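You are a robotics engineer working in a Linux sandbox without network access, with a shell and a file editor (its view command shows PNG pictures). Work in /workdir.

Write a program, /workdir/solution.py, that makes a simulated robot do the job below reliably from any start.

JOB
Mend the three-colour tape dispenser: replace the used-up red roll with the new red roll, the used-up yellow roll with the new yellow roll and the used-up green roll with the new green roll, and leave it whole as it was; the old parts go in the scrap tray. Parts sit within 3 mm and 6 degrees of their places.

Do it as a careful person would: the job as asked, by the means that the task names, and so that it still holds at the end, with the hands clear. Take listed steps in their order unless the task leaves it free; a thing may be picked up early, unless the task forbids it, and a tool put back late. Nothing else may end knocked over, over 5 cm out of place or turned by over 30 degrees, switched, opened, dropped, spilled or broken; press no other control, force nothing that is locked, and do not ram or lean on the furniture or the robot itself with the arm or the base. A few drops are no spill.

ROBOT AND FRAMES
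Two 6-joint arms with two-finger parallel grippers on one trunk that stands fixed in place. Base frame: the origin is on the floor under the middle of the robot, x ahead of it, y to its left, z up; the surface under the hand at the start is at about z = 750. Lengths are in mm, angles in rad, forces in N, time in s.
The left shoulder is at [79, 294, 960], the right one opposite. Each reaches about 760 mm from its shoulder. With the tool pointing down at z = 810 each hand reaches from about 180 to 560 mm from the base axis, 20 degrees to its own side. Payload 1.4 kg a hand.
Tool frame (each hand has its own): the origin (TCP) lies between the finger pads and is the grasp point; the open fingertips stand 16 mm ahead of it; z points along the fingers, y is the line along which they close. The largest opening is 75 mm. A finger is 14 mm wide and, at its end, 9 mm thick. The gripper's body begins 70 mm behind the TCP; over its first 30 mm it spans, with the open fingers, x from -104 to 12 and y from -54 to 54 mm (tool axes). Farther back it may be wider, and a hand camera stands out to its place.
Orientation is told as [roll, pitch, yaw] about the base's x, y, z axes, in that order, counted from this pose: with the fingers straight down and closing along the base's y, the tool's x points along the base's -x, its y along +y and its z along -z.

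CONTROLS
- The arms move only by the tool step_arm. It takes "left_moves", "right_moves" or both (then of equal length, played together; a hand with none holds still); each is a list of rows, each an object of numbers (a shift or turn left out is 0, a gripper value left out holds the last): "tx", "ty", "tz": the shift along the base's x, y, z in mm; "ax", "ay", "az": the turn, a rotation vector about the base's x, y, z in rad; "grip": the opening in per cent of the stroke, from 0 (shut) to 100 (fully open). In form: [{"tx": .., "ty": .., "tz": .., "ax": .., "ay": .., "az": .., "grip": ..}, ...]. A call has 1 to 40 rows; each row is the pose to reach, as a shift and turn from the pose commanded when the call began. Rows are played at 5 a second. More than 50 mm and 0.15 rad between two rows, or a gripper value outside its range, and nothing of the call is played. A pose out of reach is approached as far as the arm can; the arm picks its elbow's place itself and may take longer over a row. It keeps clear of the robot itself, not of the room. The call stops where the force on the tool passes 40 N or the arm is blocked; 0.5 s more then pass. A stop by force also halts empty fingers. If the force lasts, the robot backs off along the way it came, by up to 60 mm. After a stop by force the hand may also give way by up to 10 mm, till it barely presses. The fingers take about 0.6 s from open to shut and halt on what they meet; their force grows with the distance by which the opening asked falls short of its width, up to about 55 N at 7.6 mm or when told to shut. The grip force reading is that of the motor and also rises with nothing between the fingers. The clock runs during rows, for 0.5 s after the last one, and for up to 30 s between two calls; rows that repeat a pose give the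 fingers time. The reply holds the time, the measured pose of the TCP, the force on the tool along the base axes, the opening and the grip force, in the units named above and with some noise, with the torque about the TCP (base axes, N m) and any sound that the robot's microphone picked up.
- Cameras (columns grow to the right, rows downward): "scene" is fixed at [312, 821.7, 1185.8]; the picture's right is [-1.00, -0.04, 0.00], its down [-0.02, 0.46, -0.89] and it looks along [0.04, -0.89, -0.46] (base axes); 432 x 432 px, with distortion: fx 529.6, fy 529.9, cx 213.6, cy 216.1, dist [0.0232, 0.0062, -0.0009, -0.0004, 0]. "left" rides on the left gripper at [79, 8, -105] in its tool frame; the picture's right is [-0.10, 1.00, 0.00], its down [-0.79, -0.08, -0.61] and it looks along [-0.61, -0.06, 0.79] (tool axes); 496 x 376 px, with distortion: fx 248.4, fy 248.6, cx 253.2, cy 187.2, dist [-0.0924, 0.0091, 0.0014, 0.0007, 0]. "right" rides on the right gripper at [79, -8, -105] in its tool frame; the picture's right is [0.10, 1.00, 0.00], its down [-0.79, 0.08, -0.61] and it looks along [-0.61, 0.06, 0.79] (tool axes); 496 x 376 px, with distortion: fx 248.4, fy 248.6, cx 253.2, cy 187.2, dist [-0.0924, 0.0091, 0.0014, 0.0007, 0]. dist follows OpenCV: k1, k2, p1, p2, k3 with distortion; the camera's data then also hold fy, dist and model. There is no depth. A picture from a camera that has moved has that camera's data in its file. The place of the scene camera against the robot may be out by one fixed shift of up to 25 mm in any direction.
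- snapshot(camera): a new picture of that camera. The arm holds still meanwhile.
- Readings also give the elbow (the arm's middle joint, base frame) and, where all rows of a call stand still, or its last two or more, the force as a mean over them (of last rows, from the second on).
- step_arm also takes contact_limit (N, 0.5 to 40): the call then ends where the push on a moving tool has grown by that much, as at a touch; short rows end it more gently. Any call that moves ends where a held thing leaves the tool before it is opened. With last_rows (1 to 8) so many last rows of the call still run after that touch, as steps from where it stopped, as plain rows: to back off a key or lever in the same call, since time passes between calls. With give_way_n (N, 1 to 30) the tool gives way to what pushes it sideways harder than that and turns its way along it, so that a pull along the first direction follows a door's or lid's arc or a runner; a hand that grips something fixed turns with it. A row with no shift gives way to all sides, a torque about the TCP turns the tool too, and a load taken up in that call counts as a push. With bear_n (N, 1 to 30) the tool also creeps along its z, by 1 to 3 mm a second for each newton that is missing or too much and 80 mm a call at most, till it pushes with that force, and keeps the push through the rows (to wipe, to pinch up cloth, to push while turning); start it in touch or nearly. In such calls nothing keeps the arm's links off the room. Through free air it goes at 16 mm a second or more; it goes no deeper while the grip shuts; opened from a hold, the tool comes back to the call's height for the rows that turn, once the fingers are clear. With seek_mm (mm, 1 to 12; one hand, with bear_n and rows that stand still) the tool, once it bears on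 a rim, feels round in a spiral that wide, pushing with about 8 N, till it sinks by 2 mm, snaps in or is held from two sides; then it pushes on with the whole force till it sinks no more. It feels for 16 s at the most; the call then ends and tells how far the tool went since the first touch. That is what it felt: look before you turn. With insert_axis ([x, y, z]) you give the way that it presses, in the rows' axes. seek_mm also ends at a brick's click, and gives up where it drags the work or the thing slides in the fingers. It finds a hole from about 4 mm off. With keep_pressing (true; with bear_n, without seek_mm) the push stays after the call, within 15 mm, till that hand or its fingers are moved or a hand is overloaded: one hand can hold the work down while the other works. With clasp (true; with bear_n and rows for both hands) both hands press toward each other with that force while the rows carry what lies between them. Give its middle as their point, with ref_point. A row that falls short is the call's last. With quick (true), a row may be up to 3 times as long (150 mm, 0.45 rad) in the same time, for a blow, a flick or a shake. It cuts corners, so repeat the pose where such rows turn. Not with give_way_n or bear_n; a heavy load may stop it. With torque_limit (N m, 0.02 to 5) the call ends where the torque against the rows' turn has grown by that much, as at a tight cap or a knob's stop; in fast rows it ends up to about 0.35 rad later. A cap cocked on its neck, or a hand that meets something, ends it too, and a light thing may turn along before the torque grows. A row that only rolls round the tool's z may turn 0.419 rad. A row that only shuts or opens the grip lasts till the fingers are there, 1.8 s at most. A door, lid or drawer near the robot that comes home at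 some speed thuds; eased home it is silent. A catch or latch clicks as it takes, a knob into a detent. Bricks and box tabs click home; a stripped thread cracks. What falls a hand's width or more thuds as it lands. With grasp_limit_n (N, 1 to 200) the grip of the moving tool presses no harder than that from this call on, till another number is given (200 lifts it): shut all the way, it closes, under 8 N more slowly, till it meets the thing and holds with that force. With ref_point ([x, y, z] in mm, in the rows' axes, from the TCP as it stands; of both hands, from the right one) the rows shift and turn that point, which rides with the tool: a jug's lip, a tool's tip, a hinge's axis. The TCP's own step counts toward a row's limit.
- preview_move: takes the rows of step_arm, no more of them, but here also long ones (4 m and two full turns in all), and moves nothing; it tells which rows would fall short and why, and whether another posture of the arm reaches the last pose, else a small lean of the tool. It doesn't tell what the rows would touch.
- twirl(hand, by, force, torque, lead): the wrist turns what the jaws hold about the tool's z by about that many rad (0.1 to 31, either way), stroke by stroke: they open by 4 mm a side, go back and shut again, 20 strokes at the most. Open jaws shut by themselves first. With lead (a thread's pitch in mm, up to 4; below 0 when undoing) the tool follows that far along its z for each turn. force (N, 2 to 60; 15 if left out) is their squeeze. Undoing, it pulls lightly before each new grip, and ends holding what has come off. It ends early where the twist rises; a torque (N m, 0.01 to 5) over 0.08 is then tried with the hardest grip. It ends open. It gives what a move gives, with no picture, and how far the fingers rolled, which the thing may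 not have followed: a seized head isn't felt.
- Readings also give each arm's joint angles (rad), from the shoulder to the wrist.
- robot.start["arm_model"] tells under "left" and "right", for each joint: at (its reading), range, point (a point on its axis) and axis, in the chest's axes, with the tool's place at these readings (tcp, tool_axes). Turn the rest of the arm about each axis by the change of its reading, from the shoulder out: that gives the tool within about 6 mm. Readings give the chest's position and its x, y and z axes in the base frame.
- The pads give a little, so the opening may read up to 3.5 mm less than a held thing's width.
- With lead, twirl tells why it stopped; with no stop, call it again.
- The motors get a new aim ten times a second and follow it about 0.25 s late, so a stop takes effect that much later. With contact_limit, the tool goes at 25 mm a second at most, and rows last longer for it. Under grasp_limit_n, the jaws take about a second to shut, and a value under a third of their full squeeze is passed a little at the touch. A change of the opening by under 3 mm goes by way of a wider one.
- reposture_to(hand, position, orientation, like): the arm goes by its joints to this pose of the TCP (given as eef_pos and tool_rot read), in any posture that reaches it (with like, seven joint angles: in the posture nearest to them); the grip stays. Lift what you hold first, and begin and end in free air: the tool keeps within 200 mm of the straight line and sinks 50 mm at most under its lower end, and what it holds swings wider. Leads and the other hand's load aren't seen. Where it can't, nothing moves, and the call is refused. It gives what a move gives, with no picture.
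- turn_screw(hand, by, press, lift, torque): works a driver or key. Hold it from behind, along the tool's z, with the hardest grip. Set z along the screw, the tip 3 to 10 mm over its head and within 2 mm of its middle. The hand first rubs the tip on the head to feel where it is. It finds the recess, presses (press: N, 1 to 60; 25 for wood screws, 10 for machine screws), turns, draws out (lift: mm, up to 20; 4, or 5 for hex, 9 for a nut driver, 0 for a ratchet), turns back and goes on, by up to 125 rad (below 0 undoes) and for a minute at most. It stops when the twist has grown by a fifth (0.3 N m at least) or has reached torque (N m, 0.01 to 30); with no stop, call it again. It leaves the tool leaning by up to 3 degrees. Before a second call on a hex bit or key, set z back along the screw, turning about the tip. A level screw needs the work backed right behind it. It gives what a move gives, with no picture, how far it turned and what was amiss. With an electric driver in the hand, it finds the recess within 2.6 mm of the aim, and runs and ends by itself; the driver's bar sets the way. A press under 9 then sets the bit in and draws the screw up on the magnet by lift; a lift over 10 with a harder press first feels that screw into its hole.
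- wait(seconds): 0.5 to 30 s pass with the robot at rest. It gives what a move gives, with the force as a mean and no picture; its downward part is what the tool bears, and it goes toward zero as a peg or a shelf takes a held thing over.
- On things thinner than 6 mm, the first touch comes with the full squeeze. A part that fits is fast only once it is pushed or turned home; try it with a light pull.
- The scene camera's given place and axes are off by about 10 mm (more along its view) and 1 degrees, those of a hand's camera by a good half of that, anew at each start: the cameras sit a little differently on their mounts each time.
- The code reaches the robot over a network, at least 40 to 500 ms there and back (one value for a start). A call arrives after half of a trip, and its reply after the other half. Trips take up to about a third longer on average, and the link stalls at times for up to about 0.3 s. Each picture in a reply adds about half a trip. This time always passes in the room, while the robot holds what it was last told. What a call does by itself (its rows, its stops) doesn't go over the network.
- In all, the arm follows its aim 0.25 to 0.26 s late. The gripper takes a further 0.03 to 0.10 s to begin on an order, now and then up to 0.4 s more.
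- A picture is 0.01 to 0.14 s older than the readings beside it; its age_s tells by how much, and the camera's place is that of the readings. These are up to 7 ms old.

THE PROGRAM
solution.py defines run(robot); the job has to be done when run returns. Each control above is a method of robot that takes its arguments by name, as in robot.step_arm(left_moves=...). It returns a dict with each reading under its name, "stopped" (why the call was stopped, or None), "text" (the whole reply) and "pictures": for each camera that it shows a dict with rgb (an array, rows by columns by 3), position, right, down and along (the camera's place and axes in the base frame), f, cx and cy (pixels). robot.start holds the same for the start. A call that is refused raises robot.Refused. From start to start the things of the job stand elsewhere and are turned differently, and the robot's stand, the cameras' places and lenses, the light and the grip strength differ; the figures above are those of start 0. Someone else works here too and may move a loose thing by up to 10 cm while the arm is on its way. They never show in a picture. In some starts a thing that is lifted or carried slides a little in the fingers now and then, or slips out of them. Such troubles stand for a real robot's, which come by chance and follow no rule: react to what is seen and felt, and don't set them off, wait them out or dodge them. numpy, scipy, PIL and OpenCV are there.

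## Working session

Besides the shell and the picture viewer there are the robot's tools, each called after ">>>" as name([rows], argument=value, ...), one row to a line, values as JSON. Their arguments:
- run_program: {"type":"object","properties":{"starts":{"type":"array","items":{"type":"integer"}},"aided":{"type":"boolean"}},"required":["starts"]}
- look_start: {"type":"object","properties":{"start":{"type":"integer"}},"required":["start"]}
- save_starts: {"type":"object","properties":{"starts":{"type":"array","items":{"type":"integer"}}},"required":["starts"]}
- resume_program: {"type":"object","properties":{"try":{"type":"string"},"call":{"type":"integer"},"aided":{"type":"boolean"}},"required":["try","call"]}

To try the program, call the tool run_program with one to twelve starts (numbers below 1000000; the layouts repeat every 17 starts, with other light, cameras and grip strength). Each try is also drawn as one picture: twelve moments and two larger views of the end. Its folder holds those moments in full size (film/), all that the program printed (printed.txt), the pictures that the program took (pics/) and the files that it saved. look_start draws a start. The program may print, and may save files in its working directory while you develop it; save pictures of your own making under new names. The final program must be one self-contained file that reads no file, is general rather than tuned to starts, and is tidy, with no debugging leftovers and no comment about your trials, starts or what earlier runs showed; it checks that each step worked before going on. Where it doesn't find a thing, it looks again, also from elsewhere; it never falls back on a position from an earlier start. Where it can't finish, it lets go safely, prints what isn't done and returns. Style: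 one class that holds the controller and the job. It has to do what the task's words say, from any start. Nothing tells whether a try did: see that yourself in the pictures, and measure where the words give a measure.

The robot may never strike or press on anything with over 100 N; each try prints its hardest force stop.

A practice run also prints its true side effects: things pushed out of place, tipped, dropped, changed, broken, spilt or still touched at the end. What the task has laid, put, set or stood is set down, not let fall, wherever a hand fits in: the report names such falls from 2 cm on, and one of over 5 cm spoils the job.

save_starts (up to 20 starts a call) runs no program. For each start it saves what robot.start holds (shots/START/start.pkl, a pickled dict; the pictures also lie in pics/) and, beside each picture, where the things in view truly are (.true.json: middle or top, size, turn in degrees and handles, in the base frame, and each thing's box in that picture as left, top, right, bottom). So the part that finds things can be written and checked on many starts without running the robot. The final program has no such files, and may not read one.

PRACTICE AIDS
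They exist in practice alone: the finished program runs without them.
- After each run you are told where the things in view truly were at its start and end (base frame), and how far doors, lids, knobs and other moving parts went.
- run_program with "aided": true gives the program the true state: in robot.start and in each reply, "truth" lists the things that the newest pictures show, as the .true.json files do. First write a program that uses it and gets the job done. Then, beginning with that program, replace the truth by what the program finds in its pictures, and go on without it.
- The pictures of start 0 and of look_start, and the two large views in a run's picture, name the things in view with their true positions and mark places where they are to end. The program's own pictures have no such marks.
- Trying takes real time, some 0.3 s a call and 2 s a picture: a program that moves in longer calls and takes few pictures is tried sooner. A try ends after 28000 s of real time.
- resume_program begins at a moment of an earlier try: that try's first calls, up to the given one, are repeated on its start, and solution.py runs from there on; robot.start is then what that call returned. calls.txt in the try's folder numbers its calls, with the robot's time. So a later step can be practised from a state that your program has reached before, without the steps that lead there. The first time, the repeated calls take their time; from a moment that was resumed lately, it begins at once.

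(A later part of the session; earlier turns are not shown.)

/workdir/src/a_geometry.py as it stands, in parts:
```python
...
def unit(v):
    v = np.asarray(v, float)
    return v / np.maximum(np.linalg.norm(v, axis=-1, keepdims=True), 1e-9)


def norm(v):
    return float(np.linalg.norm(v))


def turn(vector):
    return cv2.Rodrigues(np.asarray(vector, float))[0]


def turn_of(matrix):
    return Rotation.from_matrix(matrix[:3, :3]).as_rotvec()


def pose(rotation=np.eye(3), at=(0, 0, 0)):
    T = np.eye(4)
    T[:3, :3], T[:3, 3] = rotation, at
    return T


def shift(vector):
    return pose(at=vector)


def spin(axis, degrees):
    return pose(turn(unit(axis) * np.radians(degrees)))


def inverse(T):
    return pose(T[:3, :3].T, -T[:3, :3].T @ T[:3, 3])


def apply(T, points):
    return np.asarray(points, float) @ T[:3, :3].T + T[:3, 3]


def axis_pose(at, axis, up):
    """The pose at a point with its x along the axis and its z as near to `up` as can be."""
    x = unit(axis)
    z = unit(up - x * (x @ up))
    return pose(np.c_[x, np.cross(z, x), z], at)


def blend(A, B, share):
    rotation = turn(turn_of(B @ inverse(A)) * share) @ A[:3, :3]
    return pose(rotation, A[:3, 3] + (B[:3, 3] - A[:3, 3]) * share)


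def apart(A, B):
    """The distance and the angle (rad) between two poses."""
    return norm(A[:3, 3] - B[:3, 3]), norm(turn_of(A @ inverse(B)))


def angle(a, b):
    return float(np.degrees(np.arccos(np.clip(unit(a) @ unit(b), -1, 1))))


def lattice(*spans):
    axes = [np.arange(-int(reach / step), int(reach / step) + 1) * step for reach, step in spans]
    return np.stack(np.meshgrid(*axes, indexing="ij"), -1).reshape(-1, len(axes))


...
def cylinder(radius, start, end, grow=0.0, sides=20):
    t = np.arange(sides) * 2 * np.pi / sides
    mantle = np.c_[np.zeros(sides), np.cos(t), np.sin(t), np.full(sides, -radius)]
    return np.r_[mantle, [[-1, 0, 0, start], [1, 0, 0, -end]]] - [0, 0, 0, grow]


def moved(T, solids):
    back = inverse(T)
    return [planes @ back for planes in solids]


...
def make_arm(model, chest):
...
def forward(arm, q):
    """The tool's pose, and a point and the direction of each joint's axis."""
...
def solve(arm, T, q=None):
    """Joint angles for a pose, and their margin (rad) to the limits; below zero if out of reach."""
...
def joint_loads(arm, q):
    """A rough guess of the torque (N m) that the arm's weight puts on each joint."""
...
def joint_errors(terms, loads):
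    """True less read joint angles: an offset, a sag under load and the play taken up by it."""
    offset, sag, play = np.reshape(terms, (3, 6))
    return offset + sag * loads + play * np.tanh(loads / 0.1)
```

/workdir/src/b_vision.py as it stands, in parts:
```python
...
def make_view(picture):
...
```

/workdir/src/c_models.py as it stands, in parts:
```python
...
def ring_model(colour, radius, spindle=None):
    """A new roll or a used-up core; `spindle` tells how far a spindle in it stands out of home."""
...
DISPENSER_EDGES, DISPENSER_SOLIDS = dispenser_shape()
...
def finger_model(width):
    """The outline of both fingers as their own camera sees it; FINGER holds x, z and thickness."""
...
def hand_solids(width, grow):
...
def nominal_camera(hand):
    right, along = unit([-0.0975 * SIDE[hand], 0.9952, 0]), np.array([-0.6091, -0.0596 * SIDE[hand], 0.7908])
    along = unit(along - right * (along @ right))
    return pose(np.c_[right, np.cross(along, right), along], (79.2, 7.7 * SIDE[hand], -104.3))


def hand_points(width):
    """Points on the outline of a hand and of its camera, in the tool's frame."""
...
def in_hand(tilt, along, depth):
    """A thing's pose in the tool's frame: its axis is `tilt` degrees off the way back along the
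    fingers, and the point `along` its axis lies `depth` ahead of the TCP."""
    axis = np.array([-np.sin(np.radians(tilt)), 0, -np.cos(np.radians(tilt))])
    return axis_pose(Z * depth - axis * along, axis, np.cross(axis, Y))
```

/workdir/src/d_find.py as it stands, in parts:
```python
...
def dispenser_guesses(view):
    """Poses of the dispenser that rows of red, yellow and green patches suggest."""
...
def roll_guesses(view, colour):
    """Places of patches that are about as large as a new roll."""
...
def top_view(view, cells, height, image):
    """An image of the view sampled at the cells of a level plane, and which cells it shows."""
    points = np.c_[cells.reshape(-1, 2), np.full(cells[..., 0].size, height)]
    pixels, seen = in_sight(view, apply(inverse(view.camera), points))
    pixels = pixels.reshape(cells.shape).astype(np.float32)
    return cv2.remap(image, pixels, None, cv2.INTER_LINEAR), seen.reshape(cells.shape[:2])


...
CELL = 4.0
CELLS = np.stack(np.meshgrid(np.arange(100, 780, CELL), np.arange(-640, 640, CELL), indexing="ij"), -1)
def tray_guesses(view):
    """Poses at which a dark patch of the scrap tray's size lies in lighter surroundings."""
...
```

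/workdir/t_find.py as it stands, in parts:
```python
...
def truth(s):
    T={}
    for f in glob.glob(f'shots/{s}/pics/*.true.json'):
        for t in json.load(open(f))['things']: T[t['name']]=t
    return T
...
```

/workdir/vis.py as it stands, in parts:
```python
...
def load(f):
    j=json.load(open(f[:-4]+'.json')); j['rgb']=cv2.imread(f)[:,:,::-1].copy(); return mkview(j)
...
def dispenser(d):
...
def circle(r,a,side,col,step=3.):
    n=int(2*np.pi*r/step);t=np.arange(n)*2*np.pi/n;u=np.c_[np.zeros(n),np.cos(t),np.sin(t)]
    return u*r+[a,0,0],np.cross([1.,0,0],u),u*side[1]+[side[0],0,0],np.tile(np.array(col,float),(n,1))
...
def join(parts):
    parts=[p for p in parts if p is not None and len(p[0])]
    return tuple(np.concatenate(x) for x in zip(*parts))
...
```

```bash
cd /workdir; cat >> src/d_find.py <<'E'
def bare_cells(view):
    """Which cells of the desk a view shows, and which of them look like its bare top."""
    soft = cv2.GaussianBlur(view.image, (0, 0), 1.3)
    slope = np.hypot(cv2.Sobel(soft, -1, 1, 0), cv2.Sobel(soft, -1, 0, 1)).max(2) / (8 * soft.mean(2) + 80)
    colour, seen = top_view(view, CELLS, TABLE, soft)
    eye = view.camera[:3, 3]
    seen &= np.linalg.norm(CELLS - eye[:2], axis=2) < 1.6 * (eye[2] - TABLE)
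    smooth = seen & (top_view(view, CELLS, TABLE, slope)[0] < 0.018)
    sample = colour[smooth & (CELLS[..., 0] > 280) & (colour.mean(2) > 60)]
    if len(sample) < 200:
        return seen & False, seen & False
    ratio = colour / np.median(sample, 0)
    level = ratio.mean(2)
    return seen, smooth & (np.ptp(ratio, axis=2) < 0.16 * level) & (level > 0.62) & (level < 1.3)


def cell_of(points):
    index = np.rint((np.asarray(points)[..., :2] - CELLS[0, 0]) / CELL).astype(int)
    return tuple(np.moveaxis(np.clip(index, 0, np.array(CELLS.shape[:2]) - 1), -1, 0))

E
cat > src/e_robot.py <<'E'

# ------------------------------------------------------------------------------------ the robot

REACH_MARGIN = 0.12
SAFE_HEIGHT = TABLE + 110
DOWN = np.diag([-1.0, 1.0, -1.0])
TERM_DOUBT = np.radians([2, 2, 2, 2, 2, 2, 0, 0.3, 0.4, 2, 2, 2, 0, 0, 0, 0.4, 0.4, 0.4])
SIDE_GRIP = in_hand(113, -2, 9)
HANDOVER = axis_pose((400, 50, 905), (0.28, 0.77, 0.57), Z)


class Trouble(Exception):
    """A step did not go as it should."""


class Mender:
    """Both arms, what they know of the desk, and the job."""

    def __init__(self, robot):
        self.robot, start = robot, robot.start
        chest = pose(np.transpose(start["chest axes"]), start["chest position"])
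        self.hands = [Record(name=name, arm=make_arm(start["arm_model"][name], chest), held=None,
                             camera=nominal_camera(name), terms=slice(18 * k, 18 * k + 18))
                      for k, name in enumerate(SIDE)]
        self.left, self.right = self.hands
        self.left.other, self.right.other = self.right, self.left
        self.read(start)
        for hand in self.hands:
            hand.mount = inverse(hand.read) @ make_view(start["pictures"][hand.name]).camera
        # The joint errors of both arms and the dispenser's x, y and heading, with their covariance.
        self.belief = np.zeros(39)
        self.doubt = np.diag(np.r_[TERM_DOUBT, TERM_DOUBT, 50, 50, 0.3] ** 2)
        self.dispenser = self.tray = None
        self.rolls, self.scrap = {}, []
        self.bays = dict.fromkeys(COLOURS, CORE)
        self.bare = np.zeros(CELLS.shape[:2], bool)

    # ---------------------------------------------------------------------------- moving

    def read(self, reply):
        for hand in self.hands:
            rotation = Rotation.from_euler("xyz", reply[hand.name + "_tool_rot"]).as_matrix() @ DOWN
            hand.read = pose(rotation, reply[hand.name + "_eef_pos"])
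            hand.q = solve(hand.arm, hand.read, np.array(reply[hand.name + "_joint angles"])[hand.arm.used])[0]
            hand.width = reply[hand.name + "_gripper_width"]

    def errors(self, hand, q):
        return joint_errors(self.belief[hand.terms], joint_loads(hand.arm, q))

    def tool(self, hand, q=None):
        """Where the tool truly is at these joint readings, as far as is known."""
        q = hand.q if q is None else q
        return forward(hand.arm, q + self.errors(hand, q))[0]

    def joints_for(self, hand, T, near=None):
        """The joint readings at which the tool truly has this pose, and their margin."""
        true, margin = solve(hand.arm, T, near)
        q = true - self.errors(hand, true - self.errors(hand, true))
        return q, min(margin, (q - hand.arm.range[:, 0]).min(), (hand.arm.range[:, 1] - q).min())

    def reaches(self, hand, T, rise=0):
        q, margin = self.joints_for(hand, T)
        if margin > REACH_MARGIN and rise:
            margin = self.joints_for(hand, shift(Z * rise) @ T, q)[1]
        return margin > REACH_MARGIN

    def send(self, hand, path, opening=None, **options):
        """Play poses, given as they are to be read, as rows."""
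        base, count = hand.read, int(np.ceil(len(path) / np.ceil(len(path) / 20)))
        for first in range(0, len(path), count):
            rows = []
            for T in path[first:first + count]:
                change = np.r_[T[:3, 3] - base[:3, 3], turn_of(T @ inverse(base))]
                rows.append(dict(zip(("tx", "ty", "tz", "ax", "ay", "az"), change.tolist())))
            if opening is not None:
                rows[0]["grip"] = float(min(100, 100 * opening / STROKE))
            reply = self.robot.step_arm(**{hand.name + "_moves": rows}, **options)
            self.read(reply)
            if reply["stopped"]:
                raise Trouble(f"the {hand.name} arm stopped: {reply['stopped']}")
            base = T

    def line(self, hand, T, step=15, opening=None):
        """Move straight to a true pose."""
        goal = forward(hand.arm, self.joints_for(hand, T, hand.q)[0])[0]
        distance, turning = apart(hand.read, goal)
        count = int(max(distance / step, turning / 0.1)) + 1
        self.send(hand, [blend(hand.read, goal, (k + 1) / count) for k in range(count)], opening)

    def settle(self, hand, T, within=1.0, tries=4):
        """Work off what the joints' friction leaves of the way; tell whether that succeeded."""
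        for _ in range(tries):
            if apart(self.tool(hand), T)[0] < within:
                break
            self.line(hand, T)
        return apart(self.tool(hand), T)[0] < within + 2

    def approach(self, hand, T, way=Z, gaps=(22, 8), within=1.2):
        """Come to a pose from the given side, mending the course at each gap."""
        for gap in gaps:
            self.line(hand, shift(way * gap) @ T, 10)
        self.line(hand, T, 6)
        return self.settle(hand, T, within, 3)

    def withdraw(self, hand, way=Z, distance=60):
        self.line(hand, shift(way * distance) @ self.tool(hand), 10)

    def lowest(self, hand, T):
        return apply(T, HAND_POINTS)[:, 2].min() - (20 if hand.held else 0)

    def joint_path(self, hand, stops):
        """Joint readings from stop to stop, near enough to each other for rows."""
        path = []
        for a, b in zip(stops, stops[1:]):
            poses = [forward(hand.arm, q)[0] for q in np.linspace(a, b, 13)]
            steps = np.array([apart(A, B) for A, B in zip(poses, poses[1:])])
            path += list(np.linspace(a, b, int(12 * (steps / (32 if hand.held else 42, 0.13)).max()) + 2)[1:])
        return path

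    def travel(self, hand, T, opening=None):
        """Go to a pose by the joints, above everything on the desk."""
        goal, margin = self.joints_for(hand, T)
        if margin < 0:
            raise Trouble(f"a place is out of the {hand.name} arm's reach")
        for extra in (0, 25, 50, 80, 120):
            stops = []
            for end, q in ((self.tool(hand), hand.q), (T, goal)):
                rise = max(0, SAFE_HEIGHT - self.lowest(hand, end)) + extra
                stops.append(self.joints_for(hand, shift(Z * rise) @ end, q)[0] if rise else q)
            if min(self.lowest(hand, self.tool(hand, q)) for q in np.linspace(*stops, 10)) > SAFE_HEIGHT - 12:
                break
        path = self.joint_path(hand, [hand.q, *stops, goal])
        self.send(hand, [forward(hand.arm, q)[0] for q in path], opening)

    def park(self, hand):
        side = SIDE[hand.name]
        T = shift((330, 340 * side, 970)) @ spin(Z, 10 * side) @ pose(DOWN) @ spin(Y, 15)
        if apart(self.tool(hand), T)[0] > 30:
            self.travel(hand, T)

    def open(self, hand, opening):
        hand.held = None
        self.send(hand, [hand.read], opening)

    def shut(self, hand, thing, place):
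        """Grip a thing gently, and make sure by the opening that it is what the fingers hold."""
        self.send(hand, [hand.read], 0, grasp_limit_n=thing.force)
        if not -4 < hand.width - 2 * thing.radius < 2:
            width = hand.width
            self.open(hand, 2 * thing.radius + 16)
            raise Trouble(f"the {hand.name} hand closed to {width} mm on the {thing.name}")
        hand.held, hand.holds = thing, self.between_pads(inverse(self.tool(hand)) @ place, True)

    @staticmethod
    def between_pads(T, centred=False):
        """The nearest pose that the pads allow to a round thing, with its y along the tool's."""
        axis = T[:3, 0] * (1, 0, 1)
        return axis_pose(T[:3, 3] * (1, not centred, 1), axis, np.cross(axis, Y))

E
cat > src/f_see.py <<'E'
    # ---------------------------------------------------------------------------- seeing

    def view_from(self, hand, picture):
        view = make_view(picture)
        view.hand, view.width = hand, hand.width
        view.q = solve(hand.arm, view.camera @ inverse(hand.mount), hand.q)[0]
        view.other = (hand.other.q, hand.other.width)
        return self.placed(view)

    def placed(self, view):
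        """Give a hand's view its true place, and the hands that block it."""
        hand = view.hand
        view.camera = self.tool(hand, view.q) @ hand.camera
        other = inverse(view.camera) @ self.tool(hand.other, view.other[0])
        view.solids = (moved(inverse(hand.camera), hand_solids(view.width, 1.0))
                       + moved(other, hand_solids(view.other[1], 1.5)))
        return view

    def snap(self, hand):
        return self.view_from(hand, self.robot.snapshot(camera=hand.name)["pictures"][hand.name])

    def look(self, hand):
        """Take a picture; measure what the hand holds, and learn the arm's errors where possible."""
        view = self.snap(hand)
        hand.q, hand.read = view.q, forward(hand.arm, view.q)[0]
        blocked = []
        if hand.held:
            found = fit(view, hand.held.model, inverse(hand.camera) @ hand.holds, 8, 0.15)
            if found.score > 0.55:
                hand.holds = self.between_pads(hand.camera @ found.T)
            blocked = moved(inverse(hand.camera) @ hand.holds, hand.held.solids)
        view.solids += blocked
        view.dispenser = self.spot_dispenser(view, self.dispenser)
        if view.dispenser:
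            self.learn(view, view.dispenser)
            self.placed(view).solids += blocked
            self.dispenser = view.camera @ view.dispenser.T
        return view

    def measure(self, view, model, guess, slack, play, keep=3):
        found = fit(view, model, inverse(view.camera) @ guess, slack, play, keep)
        found.place = view.camera @ found.T
        return found

    def best(self, view, model, guesses, slack, play, score, count):
        """The best of the fits from several guesses, if it is good enough."""
        fits = [self.measure(view, model, guess, slack, play, 2) for guess in guesses]
        return max((f for f in fits if f.score > score and f.count > count),
                   key=lambda f: f.score * f.count, default=None)

    def dispenser_model(self, _eye):
        filled = [cylinder(radius + 1, BAY[colour] - SPINDLE, BAY[colour] + SPINDLE) if radius == CORE
                  else cylinder(radius + 1, BAY[colour] - HALF - 2, BAY[colour] + HALF + 2)
                  for colour, radius in self.bays.items() if radius]
        return DISPENSER_EDGES, DISPENSER_SOLIDS + filled

    def spot_dispenser(self, view, expected=None):
        found = None
        if expected is not None:
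            found = self.best(view, self.dispenser_model, [expected], 10, 0.05, 0.75, 120)
        return found or self.best(view, self.dispenser_model, dispenser_guesses(view), 15, 0.08, 0.75, 200)

    def spot_tray(self, view):
        return self.best(view, tray_model, tray_guesses(view), 20, 0.06, 0.7, 45)

    def spot_roll(self, view, colour):
        guesses = [axis_pose(place, Z, X) for place in roll_guesses(view, colour)]
        return self.best(view, ring_model(colour, ROLL), guesses, 22, 0.05, 0.65, 55)

    def learn(self, view, found):
        """Update the joint errors from a sight of the dispenser, which stands level on the desk."""
        hand, loads = view.hand, joint_loads(view.hand.arm, view.q)
        moved_since = np.diag(np.r_[np.zeros(36), 60, 60, 0.4] ** 2)
        for doubt in (self.doubt, self.doubt + moved_since):
            belief = self.belief
            for _ in range(3):
                tool, points, axes = forward(hand.arm, view.q + joint_errors(belief[hand.terms], loads))
                seen = tool @ hand.camera @ found.T
                stands = pose(turn(Z * belief[38]), (*belief[36:38], TABLE + AXLE_HEIGHT))
                miss = np.r_[seen[:3, 3] - stands[:3, 3], turn_of(seen @ inverse(stands))]
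                J = np.r_[np.cross(axes, seen[:3, 3] - points).T, axes.T]
                H = np.zeros((6, 39))
                H[:, hand.terms] = np.c_[J, J * loads, J * np.tanh(loads / 0.1)]
                H[[0, 1, 5], [36, 37, 38]] = -1
                axes = np.kron(np.eye(2), (tool @ hand.camera)[:3, :3])
                S = (H @ doubt @ H.T + 4 * axes @ found.spread @ axes.T + J @ J.T * 0.0015 ** 2
                     + np.diag(np.repeat([0.5, 0.003], 3) ** 2))
                surprise = H @ (belief - self.belief) - miss
                gain = doubt @ H.T @ np.linalg.inv(S)
                belief = self.belief + gain @ surprise
            if surprise @ np.linalg.solve(S, surprise) < 40:
                self.belief, self.doubt = belief, doubt - gain @ S @ gain.T
                return

    def viewpoints(self, hand, target, distances):
        """Poses of a hand, high above the desk, from which its camera sees a point over the fingers."""
        heading = target - hand.arm.points[0]
        for distance in distances:
            for yaw, lean, side in lattice((90, 45), (25, 25), (20, 20)):
                T = (spin(Z, np.degrees(np.arctan2(heading[1], heading[0])) + yaw) @ pose(DOWN)
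                     @ spin(X, side) @ spin(Y, -lean - 5))
                T = shift(target - apply(T @ hand.camera, unit([0, -0.3, 1]) * distance)) @ T
                crowded = norm(T[:2, 3] - self.tool(hand.other)[:2, 3]) < 260
                if self.lowest(hand, T) > SAFE_HEIGHT and not crowded and self.reaches(hand, T):
                    yield T

    def calibrate(self, hand, views):
        """Look at the dispenser from unlike postures, to place the camera and learn the joints' errors."""
        middle = apply(self.dispenser, (0, 23, 0))
        choices = [(T, self.joints_for(hand, T)[0]) for T in self.viewpoints(hand, middle, (230, 320))]
        for _ in range(min(4, len(choices))):
            T, _ = max(choices, key=lambda c: min(norm((c[1] - v.q) * (2, 2, 1, 1, 1, 0.5)) for v in views))
            self.travel(hand, T)
            views.append(self.snap(hand))
        self.park(hand)
        views.append(self.snap(hand))
        fits = []
        for view in views:
            view.solids = []
            fits.append(fit(view, finger_model(view.width), inverse(hand.camera), 14, 0.008))
        fits = sorted(fits, key=lambda f: -f.score * f.count)[:3]
        hand.camera = inverse(blend(blend(fits[0].T, fits[1].T, 0.5), fits[-1].T, 1 / 3))
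        for view in views:
            found = self.spot_dispenser(self.placed(view), self.dispenser)
            if found:
                self.learn(view, found)
                self.dispenser = self.placed(view).camera @ found.T

    def note(self, views):
        """Note where the views show the scrap tray, the new rolls and bare desk."""
        def surest(fits):
            return max(filter(None, fits), key=lambda f: f.score ** 2 * f.count / f.T[2, 3], default=None)
        tray = surest(self.spot_tray(view) for view in views)
        if tray:
            self.tray = tray.place
        for colour in COLOURS:
            roll = self.bays[colour] != ROLL and surest(self.spot_roll(view, colour) for view in views)
            if roll:
                self.rolls[colour] = roll.place[:3, 3]
        for view in views:
            self.bare |= bare_cells(view)[1]

    def survey(self):
        """Find the dispenser and calibrate both arms on it."""
        pictures = self.robot.start["pictures"]
        views = {hand.name: [self.view_from(hand, pictures[hand.name])] for hand in self.hands}
        scene = make_view(pictures["scene"])
        found = self.spot_dispenser(views["right"][0]) or self.spot_dispenser(views["left"][0]) \
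            or self.spot_dispenser(scene)
        self.dispenser = found.place
        self.belief[36:] = *found.place[:2, 3], np.arctan2(found.place[1, 0], found.place[0, 0])
        self.park(self.left)
        for hand in (self.right, self.left):
            self.calibrate(hand, views[hand.name])
        self.note([self.placed(view) for view in views["left"] + views["right"]])
        self.views = views

E
cat > src/g_job.py <<'E'
    def mend(self):
        self.survey()


def run(robot):
    Mender(robot).mend()
E
cat >> src/c_models.py <<'E'

HAND_POINTS = hand_points(STROKE)

E
cat > dev.py <<'E'
# development wrapper: logs, overlays and truth comparison around the real program
import glob,os,pickle,time,traceback,sys
SRC=''.join(open(f).read() for f in sorted(glob.glob('/workdir/src/[a-z]_*.py')))
open('/tmp/built.py','w').write(SRC)
exec(compile(SRC,'/tmp/built.py','exec'))
np.set_printoptions(precision=1,suppress=True,linewidth=200)
G=Record(log=None,n=0,t=0,truth={},view=None,fits=[],calls=[],step='')
def say(*a):
    if G.log: print(f'[{G.n} t{G.t:.0f}]',*a,file=G.log,flush=True)
def draw(v,fits,s=2):
    im=cv2.resize((np.clip(v.image/200,0,1)**.75*255).astype(np.uint8),None,fx=s,fy=s,interpolation=cv2.INTER_CUBIC)
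    for f in fits:
        if not hasattr(f,'pixels'): continue
        for q,g in zip(f.pixels,f.good):
            cv2.circle(im,tuple(((q+.5)*s*16-8).astype(int).tolist()),12,(0,255,255) if g else (255,0,255),-1,cv2.LINE_AA,4)
    return im
VIEWS=[]
_fit=fit
def fit(view,model,guess,slack,play,keep=3):
    f=_fit(view,model,guess,slack,play,keep)
    if not hasattr(view,'fits'): view.fits=[];VIEWS.append(view)
    view.fits.append(f);f.guess=guess
    return f
def flush(keep=0):
    while len(VIEWS)>keep:
        v=VIEWS.pop(0)
        if hasattr(v,'n'): cv2.imwrite(f'dbg/{v.n:03d}_{v.hand.name[0]}.jpg',draw(v,[f for f in v.fits if f.score>.35] or v.fits)[...,::-1],[1,88])
class Spy:
    def __init__(s,r): s.r=r;s.start=r.start;s.Refused=r.Refused;s.keep(r.start)
    def keep(s,res):
        for t in res.get('truth',[]):
            if 'centre' in t and t['name']!='ribbed spindle': G.truth[t['name']]=t
        sp=[t for t in res.get('truth',[]) if t['name']=='ribbed spindle']
        if 'truth' in res: G.spindles=sp;G.fresh=res['truth']
        G.t=res.get('t',G.t)
    def __getattr__(s,k):
        def call(**kw):
            res=getattr(s.r,k)(**kw);G.n+=1;s.keep(res)
            odd=[l[:200] for l in res['text'].split('\n') if any(w in l for w in('reach','heard','short','left the','slip','meet'))]
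            if odd or res.get('stopped'): say('!!',k,res.get('stopped'),odd)
            G.calls.append((k,kw,{a:b for a,b in res.items() if a!='pictures'}))
            return res
        return call
def tru(name):
    t=G.truth.get(name);return None if t is None else np.array(t['centre'])
def desc(T): return f'{T[:3,3]} ax{np.round(T[:3,0]*100).astype(int)}'
class Dev(Mender):
    def view_from(s,hand,picture):
        v=super().view_from(hand,picture);v.n=G.n;v.picture=picture;v.truth=getattr(G,'fresh',None);return v
    def learn(s,view,found):
        b=s.belief.copy();seen=view.camera@found.T
        stands=pose(turn(Z*b[38]),(*b[36:38],795))
        super().learn(view,found)
        say(f'  learn {view.hand.name} v{view.n} {found.score:.2f}/{found.count} miss',seen[:3,3]-stands[:3,3],np.degrees(turn_of(seen@inverse(stands))),'REJECTED' if (b==s.belief).all() else '')
    def look(s,hand):
        before=hand.holds if hand.held else None
        v=super().look(hand)
        if hand.held:
            f=v.fits[0];raw=hand.camera@f.T
            say(f'  held {hand.held.name} {f.score:.2f}/{f.count}',desc(raw),'was',desc(before),'w',hand.width)
        save(s,v)
        return v
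    def measure(s,view,model,guess,slack,play,keep=3):
        f=super().measure(view,model,guess,slack,play,keep)
        if sys._getframe(1).f_code.co_name not in('<listcomp>','best'): say(f'  measure v{getattr(view,"n","")} {f.score:.2f}/{f.count}',desc(f.place),'off',f.place[:3,3]-guess[:3,3],f'{angle(f.place[:3,0],guess[:3,0]):.1f}deg')
        return f
    def settle(s,hand,T,*a,**k):
        n=G.n;ok=super().settle(hand,T,*a,**k);now=s.tool(hand)
        say(f'  settle {hand.name} {G.n-n} calls err',now[:3,3]-T[:3,3],f'{np.degrees(apart(now,T)[1]):.1f}deg',ok);return ok
    def shut(s,hand,thing,place):
        try: return super().shut(hand,thing,place)
        finally: say(f'  shut {hand.name} on {thing.name} w',hand.width,'f',G.calls[-1][2][hand.name+'_gripper_force'])
def save(s,v):
    hand=v.hand
    pickle.dump(dict(picture=v.picture,hand=hand.name,q=v.q,width=v.width,other=v.other,camera=v.camera,mount=hand.camera,solids=v.solids,truth=v.truth,step=G.step,
        held=hand.held and hand.held.name,holds=getattr(hand,'holds',None),fits=[(f.T,f.guess,f.score,f.count) for f in getattr(v,'fits',[])],dispenser=s.dispenser),open(f'dbg/{v.n:03d}_{hand.name[0]}.pkl','wb'))
def traced(name):
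    base=getattr(Mender,name)
    def f(s,*a,**k):
        G.step=name;say('==',name,*[getattr(x,'name',x) for x in a if not isinstance(x,(np.ndarray,list))])
        try: r=base(s,*a,**k)
        except Trouble as e: say('TROUBLE in',name,e);raise
        if name=='survey':
            for h in s.hands:
                say('cam',h.name,h.camera[:3,3],'terms',np.degrees(s.belief[h.terms]).round(2).tolist())
                for v in s.views[h.name] if hasattr(s,'views') else (): save(s,v)
            say('dispenser',desc(s.dispenser),tru('used-up yellow roll'),'tray',s.tray is not None and desc(s.tray),tru('scrap tray'))
            for c in COLOURS: say(c,s.rolls.get(c),tru(c+' roll'))
            cv2.imwrite('dbg/bare.png',s.bare[::-1,::-1]*np.uint8(255))
        flush(2);return r
    setattr(Dev,name,f)
for name in STEPS if 'STEPS' in globals() else 'survey stage take_out hand_over scrap_core draw_spindle thread lift_roll seat inspect recover search pick put_down'.split():
    if hasattr(Mender,name): traced(name)
def run(robot):
    os.makedirs('dbg',exist_ok=True);G.log=open('log.txt','w');t0=time.process_time()
    m=Dev(Spy(robot));G.m=m
    try: m.mend()
    except Exception: say(traceback.format_exc());print(traceback.format_exc()[-300:])
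    flush();pickle.dump(G.calls,open('calls.pkl','wb'));say('cpu',time.process_time()-t0)
E
cat > solution.py <<'E'
import sys; sys.path.insert(0,'/workdir')
from dev import run
E
python3 -c "import dev"
```

```text
(no output)
```

>>> run_program(starts=[0,8,14], aided=true)

```text
start 0: the program ran to its end; ended at 0 s after 0 calls; force stops 0; side effects: none; picture: runs/007_start0/film.png
truly, at the start (base frame, mm): three-colour tape dispenser middle [370.0, 90.0, 778.0], turned -143.0 degrees; ribbed spindle middle [427.0, 105.0, 795.0], turned -147.0 degrees; ribbed spindle middle [384.0, 72.0, 795.0], turned -147.0 degrees; ribbed spindle middle [341.0, 40.0, 795.0], turned -147.0 degrees; red roll middle [572.0, -43.0, 759.0], turned -55.0 degrees; yellow roll middle [265.0, -298.0, 759.0], turned 68.0 degrees; green roll middle [370.0, -93.0, 759.0], turned 177.0 degrees; used-up red roll middle [427.0, 105.0, 795.0], turned 38.0 degrees; used-up yellow roll middle [384.0, 72.0, 795.0], turned 38.0 degrees; used-up green roll middle [341.0, 40.0, 795.0], turned 38.0 degrees; scrap top [471.0, 338.0, 754.0], turned -86.0 degrees; scrap tray middle [471.0, 338.0, 762.0], turned -86.0 degrees; supply tray middle [471.0, -228.0, 756.0], turned -95.0 degrees; tape spindle middle [622.0, 37.0, 787.0], turned 90.0 degrees; empty tape core middle [622.0, 34.0, 787.0], turned 100.0 degrees; tape dispenser middle [612.0, 37.0, 776.0], turned -90.0 degrees
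truly, at the end (base frame, mm): three-colour tape dispenser middle [370.0, 90.0, 778.0], turned -143.0 degrees; ribbed spindle middle [427.0, 105.0, 795.0], turned -147.0 degrees; ribbed spindle middle [384.0, 72.0, 795.0], turned -147.0 degrees; ribbed spindle middle [341.0, 40.0, 795.0], turned -147.0 degrees; red roll middle [572.0, -43.0, 759.0], turned -55.0 degrees; yellow roll middle [265.0, -298.0, 759.0], turned 68.0 degrees; green roll middle [370.0, -93.0, 759.0], turned 177.0 degrees; used-up red roll middle [427.0, 105.0, 795.0], turned 38.0 degrees; used-up yellow roll middle [384.0, 72.0, 795.0], turned 38.0 degrees; used-up green roll middle [341.0, 40.0, 795.0], turned 38.0 degrees; scrap top [471.0, 338.0, 754.0], turned -86.0 degrees; scrap tray middle [471.0, 338.0, 762.0], turned -86.0 degrees; supply tray middle [471.0, -228.0, 756.0], turned -95.0 degrees; tape spindle middle [622.0, 37.0, 787.0], turned 90.0 degrees; empty tape core middle [622.0, 34.0, 787.0], turned 100.0 degrees; tape dispenser middle [612.0, 37.0, 776.0], turned -90.0 degrees
lf.park(self.left)
    ~~~~~~~~~^^^^^^^^^^^
  File "/tmp/built.py", line 744, in park
    self.travel(hand, T)
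    ~~~~~~~~~~~^^^^^^^^^
  File "/tmp/built.py", line 729, in travel
    raise Trouble(f"a place is out of the {hand.name} arm's reach")
dev.Trouble: a place is out of the left arm's reach

start 8: the program ran to its end; ended at 0 s after 0 calls; force stops 0; side effects: none; picture: runs/007_start8/film.png
truly, at the start (base frame, mm): three-colour tape dispenser middle [368.0, -16.0, 778.0], turned -83.0 degrees; ribbed spindle middle [385.0, 41.0, 795.0], turned -88.0 degrees; ribbed spindle middle [391.0, -13.0, 795.0], turned -88.0 degrees; ribbed spindle middle [397.0, -67.0, 795.0], turned -88.0 degrees; red roll middle [509.0, -103.0, 759.0], turned 161.0 degrees; yellow roll middle [281.0, -198.0, 759.0], turned -76.0 degrees; green roll middle [294.0, -375.0, 759.0], turned -82.0 degrees; used-up red roll middle [385.0, 41.0, 795.0], turned 97.0 degrees; used-up yellow roll middle [391.0, -13.0, 795.0], turned 97.0 degrees; used-up green roll middle [397.0, -67.0, 795.0], turned 97.0 degrees; scrap top [381.0, 207.0, 754.0], turned -98.0 degrees; scrap tray middle [381.0, 207.0, 762.0], turned -98.0 degrees; supply tray middle [395.0, -290.0, 756.0], turned -90.0 degrees; empty tape core middle [622.0, -67.0, 787.0], turned 100.0 degrees; tape spindle middle [622.0, -63.0, 787.0], turned 90.0 degrees; tape dispenser middle [612.0, -63.0, 776.0], turned -90.0 degrees
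truly, at the end (base frame, mm): three-colour tape dispenser middle [368.0, -16.0, 778.0], turned -83.0 degrees; ribbed spindle middle [385.0, 41.0, 795.0], turned -88.0 degrees; ribbed spindle middle [391.0, -13.0, 795.0], turned -88.0 degrees; ribbed spindle middle [397.0, -67.0, 795.0], turned -88.0 degrees; red roll middle [509.0, -103.0, 759.0], turned 161.0 degrees; yellow roll middle [281.0, -198.0, 759.0], turned -76.0 degrees; green roll middle [294.0, -375.0, 759.0], turned -82.0 degrees; used-up red roll middle [385.0, 41.0, 795.0], turned 97.0 degrees; used-up yellow roll middle [391.0, -13.0, 795.0], turned 97.0 degrees; used-up green roll middle [397.0, -67.0, 795.0], turned 97.0 degrees; scrap top [381.0, 207.0, 754.0], turned -98.0 degrees; scrap tray middle [381.0, 207.0, 762.0], turned -98.0 degrees; supply tray middle [395.0, -290.0, 756.0], turned -90.0 degrees; empty tape core middle [622.0, -67.0, 787.0], turned 100.0 degrees; tape spindle middle [622.0, -63.0, 787.0], turned 90.0 degrees; tape dispenser middle [612.0, -63.0, 776.0], turned -90.0 degrees
lf.park(self.left)
    ~~~~~~~~~^^^^^^^^^^^
  File "/tmp/built.py", line 744, in park
    self.travel(hand, T)
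    ~~~~~~~~~~~^^^^^^^^^
  File "/tmp/built.py", line 729, in travel
    raise Trouble(f"a place is out of the {hand.name} arm's reach")
dev.Trouble: a place is out of the left arm's reach

start 14: the program ran to its end; ended at 0 s after 0 calls; force stops 0; side effects: none; picture: runs/007_start14/film.png
truly, at the start (base frame, mm): three-colour tape dispenser middle [462.0, -36.0, 778.0], turned -58.0 degrees; ribbed spindle middle [453.0, 22.0, 795.0], turned -62.0 degrees; ribbed spindle middle [482.0, -24.0, 795.0], turned -62.0 degrees; ribbed spindle middle [510.0, -70.0, 795.0], turned -62.0 degrees; red roll middle [418.0, -298.0, 763.0], turned -85.0 degrees; yellow roll middle [486.0, -375.0, 759.0], turned 50.0 degrees; green roll middle [505.0, -274.0, 763.0], turned 25.0 degrees; used-up red roll middle [453.0, 22.0, 795.0], turned 123.0 degrees; used-up yellow roll middle [482.0, -24.0, 795.0], turned 123.0 degrees; used-up green roll middle [510.0, -70.0, 795.0], turned 123.0 degrees; scrap top [411.0, 190.0, 754.0], turned -98.0 degrees; supply tray middle [418.0, -297.0, 756.0], turned -85.0 degrees; scrap tray middle [411.0, 190.0, 762.0], turned -98.0 degrees; clear tape roll middle [651.0, -222.0, 756.0], turned -90.0 degrees; empty tape core middle [672.0, -67.0, 787.0], turned 100.0 degrees; tape spindle middle [672.0, -63.0, 787.0], turned 90.0 degrees
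truly, at the end (base frame, mm): three-colour tape dispenser middle [462.0, -36.0, 778.0], turned -58.0 degrees; ribbed spindle middle [453.0, 22.0, 795.0], turned -62.0 degrees; ribbed spindle middle [482.0, -24.0, 795.0], turned -62.0 degrees; ribbed spindle middle [510.0, -70.0, 795.0], turned -62.0 degrees; red roll middle [418.0, -298.0, 763.0], turned -85.0 degrees; yellow roll middle [486.0, -375.0, 759.0], turned 50.0 degrees; green roll middle [505.0, -274.0, 763.0], turned 25.0 degrees; used-up red roll middle [453.0, 22.0, 795.0], turned 123.0 degrees; used-up yellow roll middle [482.0, -24.0, 795.0], turned 123.0 degrees; used-up green roll middle [510.0, -70.0, 795.0], turned 123.0 degrees; scrap top [411.0, 190.0, 754.0], turned -98.0 degrees; supply tray middle [418.0, -297.0, 756.0], turned -85.0 degrees; scrap tray middle [411.0, 190.0, 762.0], turned -98.0 degrees; clear tape roll middle [651.0, -222.0, 756.0], turned -90.0 degrees; empty tape core middle [672.0, -67.0, 787.0], turned 100.0 degrees; tape spindle middle [672.0, -63.0, 787.0], turned 90.0 degrees
lf.park(self.left)
    ~~~~~~~~~^^^^^^^^^^^
  File "/tmp/built.py", line 744, in park
    self.travel(hand, T)
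    ~~~~~~~~~~~^^^^^^^^^
  File "/tmp/built.py", line 729, in travel
    raise Trouble(f"a place is out of the {hand.name} arm's reach")
dev.Trouble: a place is out of the left arm's reach
```

```bash
cd /workdir; sed -i 's|@ pose(DOWN) @ spin(Y, 15)|@ pose(DOWN) @ spin(Y, -10)|' src/e_robot.py; cat > mock.py <<'E'
# kinematic stand-in: no physics, pictures are those of the start
import dev,pickle,sys,os
from dev import *
class Mock:
    class Refused(Exception): pass
    def __init__(s,n):
        s.start=pickle.load(open(f'/workdir/shots/{n}/start.pkl','rb'));s.now={k:v for k,v in s.start.items() if k!='pictures'};s.m=Mender(s)
        s.T={h.name:h.read for h in s.m.hands};s.q={h.name:h.q for h in s.m.hands};s.rows=0
    def step_arm(s,left_moves=None,right_moves=None,**k):
        for h,rows in zip(s.m.hands,(left_moves,right_moves)):
            if not rows: continue
            T0=P=s.T[h.name];assert len(rows)<=40
            for r in rows:
                T=pose(turn([r['ax'],r['ay'],r['az']])@T0[:3,:3],T0[:3,3]+[r['tx'],r['ty'],r['tz']]);d,a=apart(T,P);assert d<50 and a<.15,(d,a);P=T
                s.q[h.name],m=solve(h.arm,T,s.q[h.name]);s.rows+=1
                if m<0: print('short',h.name,m,T[:3,3])
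                if 'grip' in r: s.now[h.name+'_gripper_width']=r['grip']*.75
            s.T[h.name]=T;q=np.zeros(7);q[h.arm.used]=s.q[h.name]
            s.now.update({h.name+'_eef_pos':T[:3,3],h.name+'_tool_rot':Rotation.from_matrix(T[:3,:3]@DOWN).as_euler('xyz'),h.name+'_joint angles':q})
        return dict(s.now,stopped=None,text='')
    def snapshot(s,camera):
        p=dict(s.start['pictures'][camera])
        if camera!='scene':
            C=s.T[camera]@[h for h in s.m.hands if h.name==camera][0].mount;p.update(position=C[:3,3],right=C[:3,0],down=C[:3,1],along=C[:3,2])
        return dict(pictures={camera:p},text='')
if __name__=='__main__':
    os.makedirs('/tmp/mock',exist_ok=True);os.chdir('/tmp/mock');run(Mock(sys.argv[1]));print(open('log.txt').read()[-2500:])
E
python3 mock.py 0
```

```text
[0 t0] == survey
[12 t0]   learn right v0 0.75/342 miss [-1.1 -1.  -5.3] [-0.4  3.   0.3] 
[12 t0]   learn right v12 0.77/347 miss [ 119.2 -307.6   11.5] [ -1.6  -8.3 -10.1] REJECTED
[18 t0]   learn left v0 0.98/477 miss [-11.5   5.3  -3.8] [ 1.2  0.6 -0.4] 
[18 t0]   learn left v18 0.98/480 miss [ 47.2 156.8  -0.2] [  1.6 -10.3  10.1] REJECTED
[18 t0] cam left [  76.5    5.2 -106.8] terms [-0.53, 0.11, -0.27, -0.57, -0.91, 0.25, 0.0, 0.02, -0.05, -0.03, -0.01, -0.0, 0.0, 0.0, 0.0, -0.01, -0.0, -0.0]
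[18 t0] cam right [  79.4   -8.9 -110.6] terms [0.38, -0.08, -0.07, -1.81, 1.43, -0.12, 0.0, -0.01, -0.01, -0.09, 0.04, -0.0, 0.0, 0.0, 0.0, -0.03, 0.01, -0.0]
[18 t0] dispenser [437.7 228.6 794.8] ax[66 74 15] None tray [477.4 341.  747.4] ax[100   9  -1] None
[18 t0] red [595.9 -38.9 748.1] None
[18 t0] yellow [ 278.2 -302.1  757.9] None
[18 t0] green [380.2 -97.2 755.2] None
[18 t0] cpu 33.18796347000001
```

>>> run_program(starts=[0,8,14], aided=true)

```text
start 0: the program ran to its end; ended at 43 s after 22 calls; force stops 0; side effects: none; picture: runs/008_start0/film.png
truly, at the start (base frame, mm): three-colour tape dispenser middle [370.0, 90.0, 778.0], turned -143.0 degrees; ribbed spindle middle [427.0, 105.0, 795.0], turned -147.0 degrees; ribbed spindle middle [384.0, 72.0, 795.0], turned -147.0 degrees; ribbed spindle middle [341.0, 40.0, 795.0], turned -147.0 degrees; red roll middle [572.0, -43.0, 759.0], turned -55.0 degrees; yellow roll middle [265.0, -298.0, 759.0], turned 68.0 degrees; green roll middle [370.0, -93.0, 759.0], turned 177.0 degrees; used-up red roll middle [427.0, 105.0, 795.0], turned 38.0 degrees; used-up yellow roll middle [384.0, 72.0, 795.0], turned 38.0 degrees; used-up green roll middle [341.0, 40.0, 795.0], turned 38.0 degrees; scrap top [471.0, 338.0, 754.0], turned -86.0 degrees; scrap tray middle [471.0, 338.0, 762.0], turned -86.0 degrees; supply tray middle [471.0, -228.0, 756.0], turned -95.0 degrees; tape spindle middle [622.0, 37.0, 787.0], turned 90.0 degrees; empty tape core middle [622.0, 34.0, 787.0], turned 100.0 degrees; tape dispenser middle [612.0, 37.0, 776.0], turned -90.0 degrees
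truly, at the end (base frame, mm): three-colour tape dispenser middle [370.0, 90.0, 778.0], turned -143.0 degrees; ribbed spindle middle [427.0, 105.0, 795.0], turned -147.0 degrees; ribbed spindle middle [384.0, 72.0, 795.0], turned -147.0 degrees; ribbed spindle middle [341.0, 40.0, 795.0], turned -147.0 degrees; red roll middle [572.0, -43.0, 759.0], turned -55.0 degrees; yellow roll middle [265.0, -298.0, 759.0], turned 68.0 degrees; green roll middle [370.0, -93.0, 759.0], turned 177.0 degrees; used-up red roll middle [427.0, 105.0, 795.0], turned 38.0 degrees; used-up yellow roll middle [384.0, 72.0, 795.0], turned 38.0 degrees; used-up green roll middle [341.0, 40.0, 795.0], turned 38.0 degrees; scrap top [471.0, 338.0, 754.0], turned -86.0 degrees; scrap tray middle [471.0, 338.0, 762.0], turned -86.0 degrees; supply tray middle [471.0, -228.0, 756.0], turned -95.0 degrees; front right aerial middle [670.0, 403.0, 820.0], turned to -16.2 degrees (shut 0.0, open -75.0); stapler arm middle [331.0, -700.0, 791.0], turned to -0.0 degrees (shut 0.0, open 9.0); clear tape roll middle [601.0, -122.0, 756.0], turned -90.0 degrees
truly, parts that move: front right aerial turns from 0 (shut) to -75 (open) degrees: -16.2 at the start, -16.2 to -16.2 on the way, -16.2 at the end; stapler arm turns from 0 (shut) to 9 (open) degrees: -0 at the start, -0 to -0 on the way, -0 at the end

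start 8: the program ran to its end; ended at 67 s after 27 calls; force stops 0; side effects: none; picture: runs/008_start8/film.png
truly, at the start (base frame, mm): three-colour tape dispenser middle [368.0, -16.0, 778.0], turned -83.0 degrees; ribbed spindle middle [385.0, 41.0, 795.0], turned -88.0 degrees; ribbed spindle middle [391.0, -13.0, 795.0], turned -88.0 degrees; ribbed spindle middle [397.0, -67.0, 795.0], turned -88.0 degrees; red roll middle [509.0, -103.0, 759.0], turned 161.0 degrees; yellow roll middle [281.0, -198.0, 759.0], turned -76.0 degrees; green roll middle [294.0, -375.0, 759.0], turned -82.0 degrees; used-up red roll middle [385.0, 41.0, 795.0], turned 97.0 degrees; used-up yellow roll middle [391.0, -13.0, 795.0], turned 97.0 degrees; used-up green roll middle [397.0, -67.0, 795.0], turned 97.0 degrees; scrap top [381.0, 207.0, 754.0], turned -98.0 degrees; scrap tray middle [381.0, 207.0, 762.0], turned -98.0 degrees; supply tray middle [395.0, -290.0, 756.0], turned -90.0 degrees; empty tape core middle [622.0, -67.0, 787.0], turned 100.0 degrees; tape spindle middle [622.0, -63.0, 787.0], turned 90.0 degrees; tape dispenser middle [612.0, -63.0, 776.0], turned -90.0 degrees
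truly, at the end (base frame, mm): three-colour tape dispenser middle [368.0, -16.0, 778.0], turned -83.0 degrees; ribbed spindle middle [385.0, 41.0, 795.0], turned -88.0 degrees; ribbed spindle middle [391.0, -13.0, 795.0], turned -88.0 degrees; ribbed spindle middle [397.0, -67.0, 795.0], turned -88.0 degrees; red roll middle [509.0, -103.0, 759.0], turned 161.0 degrees; yellow roll middle [281.0, -198.0, 759.0], turned -76.0 degrees; green roll middle [294.0, -375.0, 759.0], turned -82.0 degrees; used-up red roll middle [385.0, 41.0, 795.0], turned 97.0 degrees; used-up yellow roll middle [391.0, -13.0, 795.0], turned 97.0 degrees; used-up green roll middle [397.0, -67.0, 795.0], turned 97.0 degrees; scrap top [381.0, 207.0, 754.0], turned -98.0 degrees; supply tray middle [395.0, -290.0, 756.0], turned -90.0 degrees; scrap tray middle [381.0, 207.0, 762.0], turned -98.0 degrees; clear tape roll middle [601.0, -222.0, 756.0], turned -90.0 degrees; front right aerial middle [670.0, 303.0, 820.0], turned to -16.2 degrees (shut 0.0, open -75.0); network plug middle [676.0, 379.0, 779.0], turned -99.0 degrees
truly, parts that move: front right aerial turns from 0 (shut) to -75 (open) degrees: -16.2 at the start, -16.2 to -16.2 on the way, -16.2 at the end; tape end slides from 0 (shut) to 90 (open) mm: 0 at the start, 0 to 0 on the way, 0 at the end

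start 14: the program ran to its end; ended at 59 s after 26 calls; force stops 0; side effects: none; picture: runs/008_start14/film.png
truly, at the start (base frame, mm): three-colour tape dispenser middle [462.0, -36.0, 778.0], turned -58.0 degrees; ribbed spindle middle [453.0, 22.0, 795.0], turned -62.0 degrees; ribbed spindle middle [482.0, -24.0, 795.0], turned -62.0 degrees; ribbed spindle middle [510.0, -70.0, 795.0], turned -62.0 degrees; red roll middle [418.0, -298.0, 763.0], turned -85.0 degrees; yellow roll middle [486.0, -375.0, 759.0], turned 50.0 degrees; green roll middle [505.0, -274.0, 763.0], turned 25.0 degrees; used-up red roll middle [453.0, 22.0, 795.0], turned 123.0 degrees; used-up yellow roll middle [482.0, -24.0, 795.0], turned 123.0 degrees; used-up green roll middle [510.0, -70.0, 795.0], turned 123.0 degrees; scrap top [411.0, 190.0, 754.0], turned -98.0 degrees; supply tray middle [418.0, -297.0, 756.0], turned -85.0 degrees; scrap tray middle [411.0, 190.0, 762.0], turned -98.0 degrees; clear tape roll middle [651.0, -222.0, 756.0], turned -90.0 degrees; empty tape core middle [672.0, -67.0, 787.0], turned 100.0 degrees; tape spindle middle [672.0, -63.0, 787.0], turned 90.0 degrees
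truly, at the end (base frame, mm): three-colour tape dispenser middle [462.0, -36.0, 778.0], turned -58.0 degrees; ribbed spindle middle [453.0, 22.0, 795.0], turned -62.0 degrees; ribbed spindle middle [482.0, -24.0, 795.0], turned -62.0 degrees; ribbed spindle middle [510.0, -70.0, 795.0], turned -62.0 degrees; red roll middle [418.0, -298.0, 763.0], turned -85.0 degrees; yellow roll middle [486.0, -375.0, 759.0], turned 50.0 degrees; green roll middle [505.0, -274.0, 763.0], turned 25.0 degrees; used-up red roll middle [453.0, 22.0, 795.0], turned 123.0 degrees; used-up yellow roll middle [482.0, -24.0, 795.0], turned 123.0 degrees; used-up green roll middle [510.0, -70.0, 795.0], turned 123.0 degrees; scrap top [411.0, 190.0, 754.0], turned -98.0 degrees; supply tray middle [418.0, -297.0, 756.0], turned -85.0 degrees; scrap tray middle [411.0, 190.0, 762.0], turned -98.0 degrees; clear tape roll middle [651.0, -222.0, 756.0], turned -90.0 degrees; front right aerial middle [720.0, 303.0, 820.0], turned to -16.2 degrees (shut 0.0, open -75.0); network plug middle [726.0, 379.0, 779.0], turned -99.0 degrees
truly, parts that move: front right aerial turns from 0 (shut) to -75 (open) degrees: -16.2 at the start, -16.2 to -16.2 on the way, -16.2 at the end
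```

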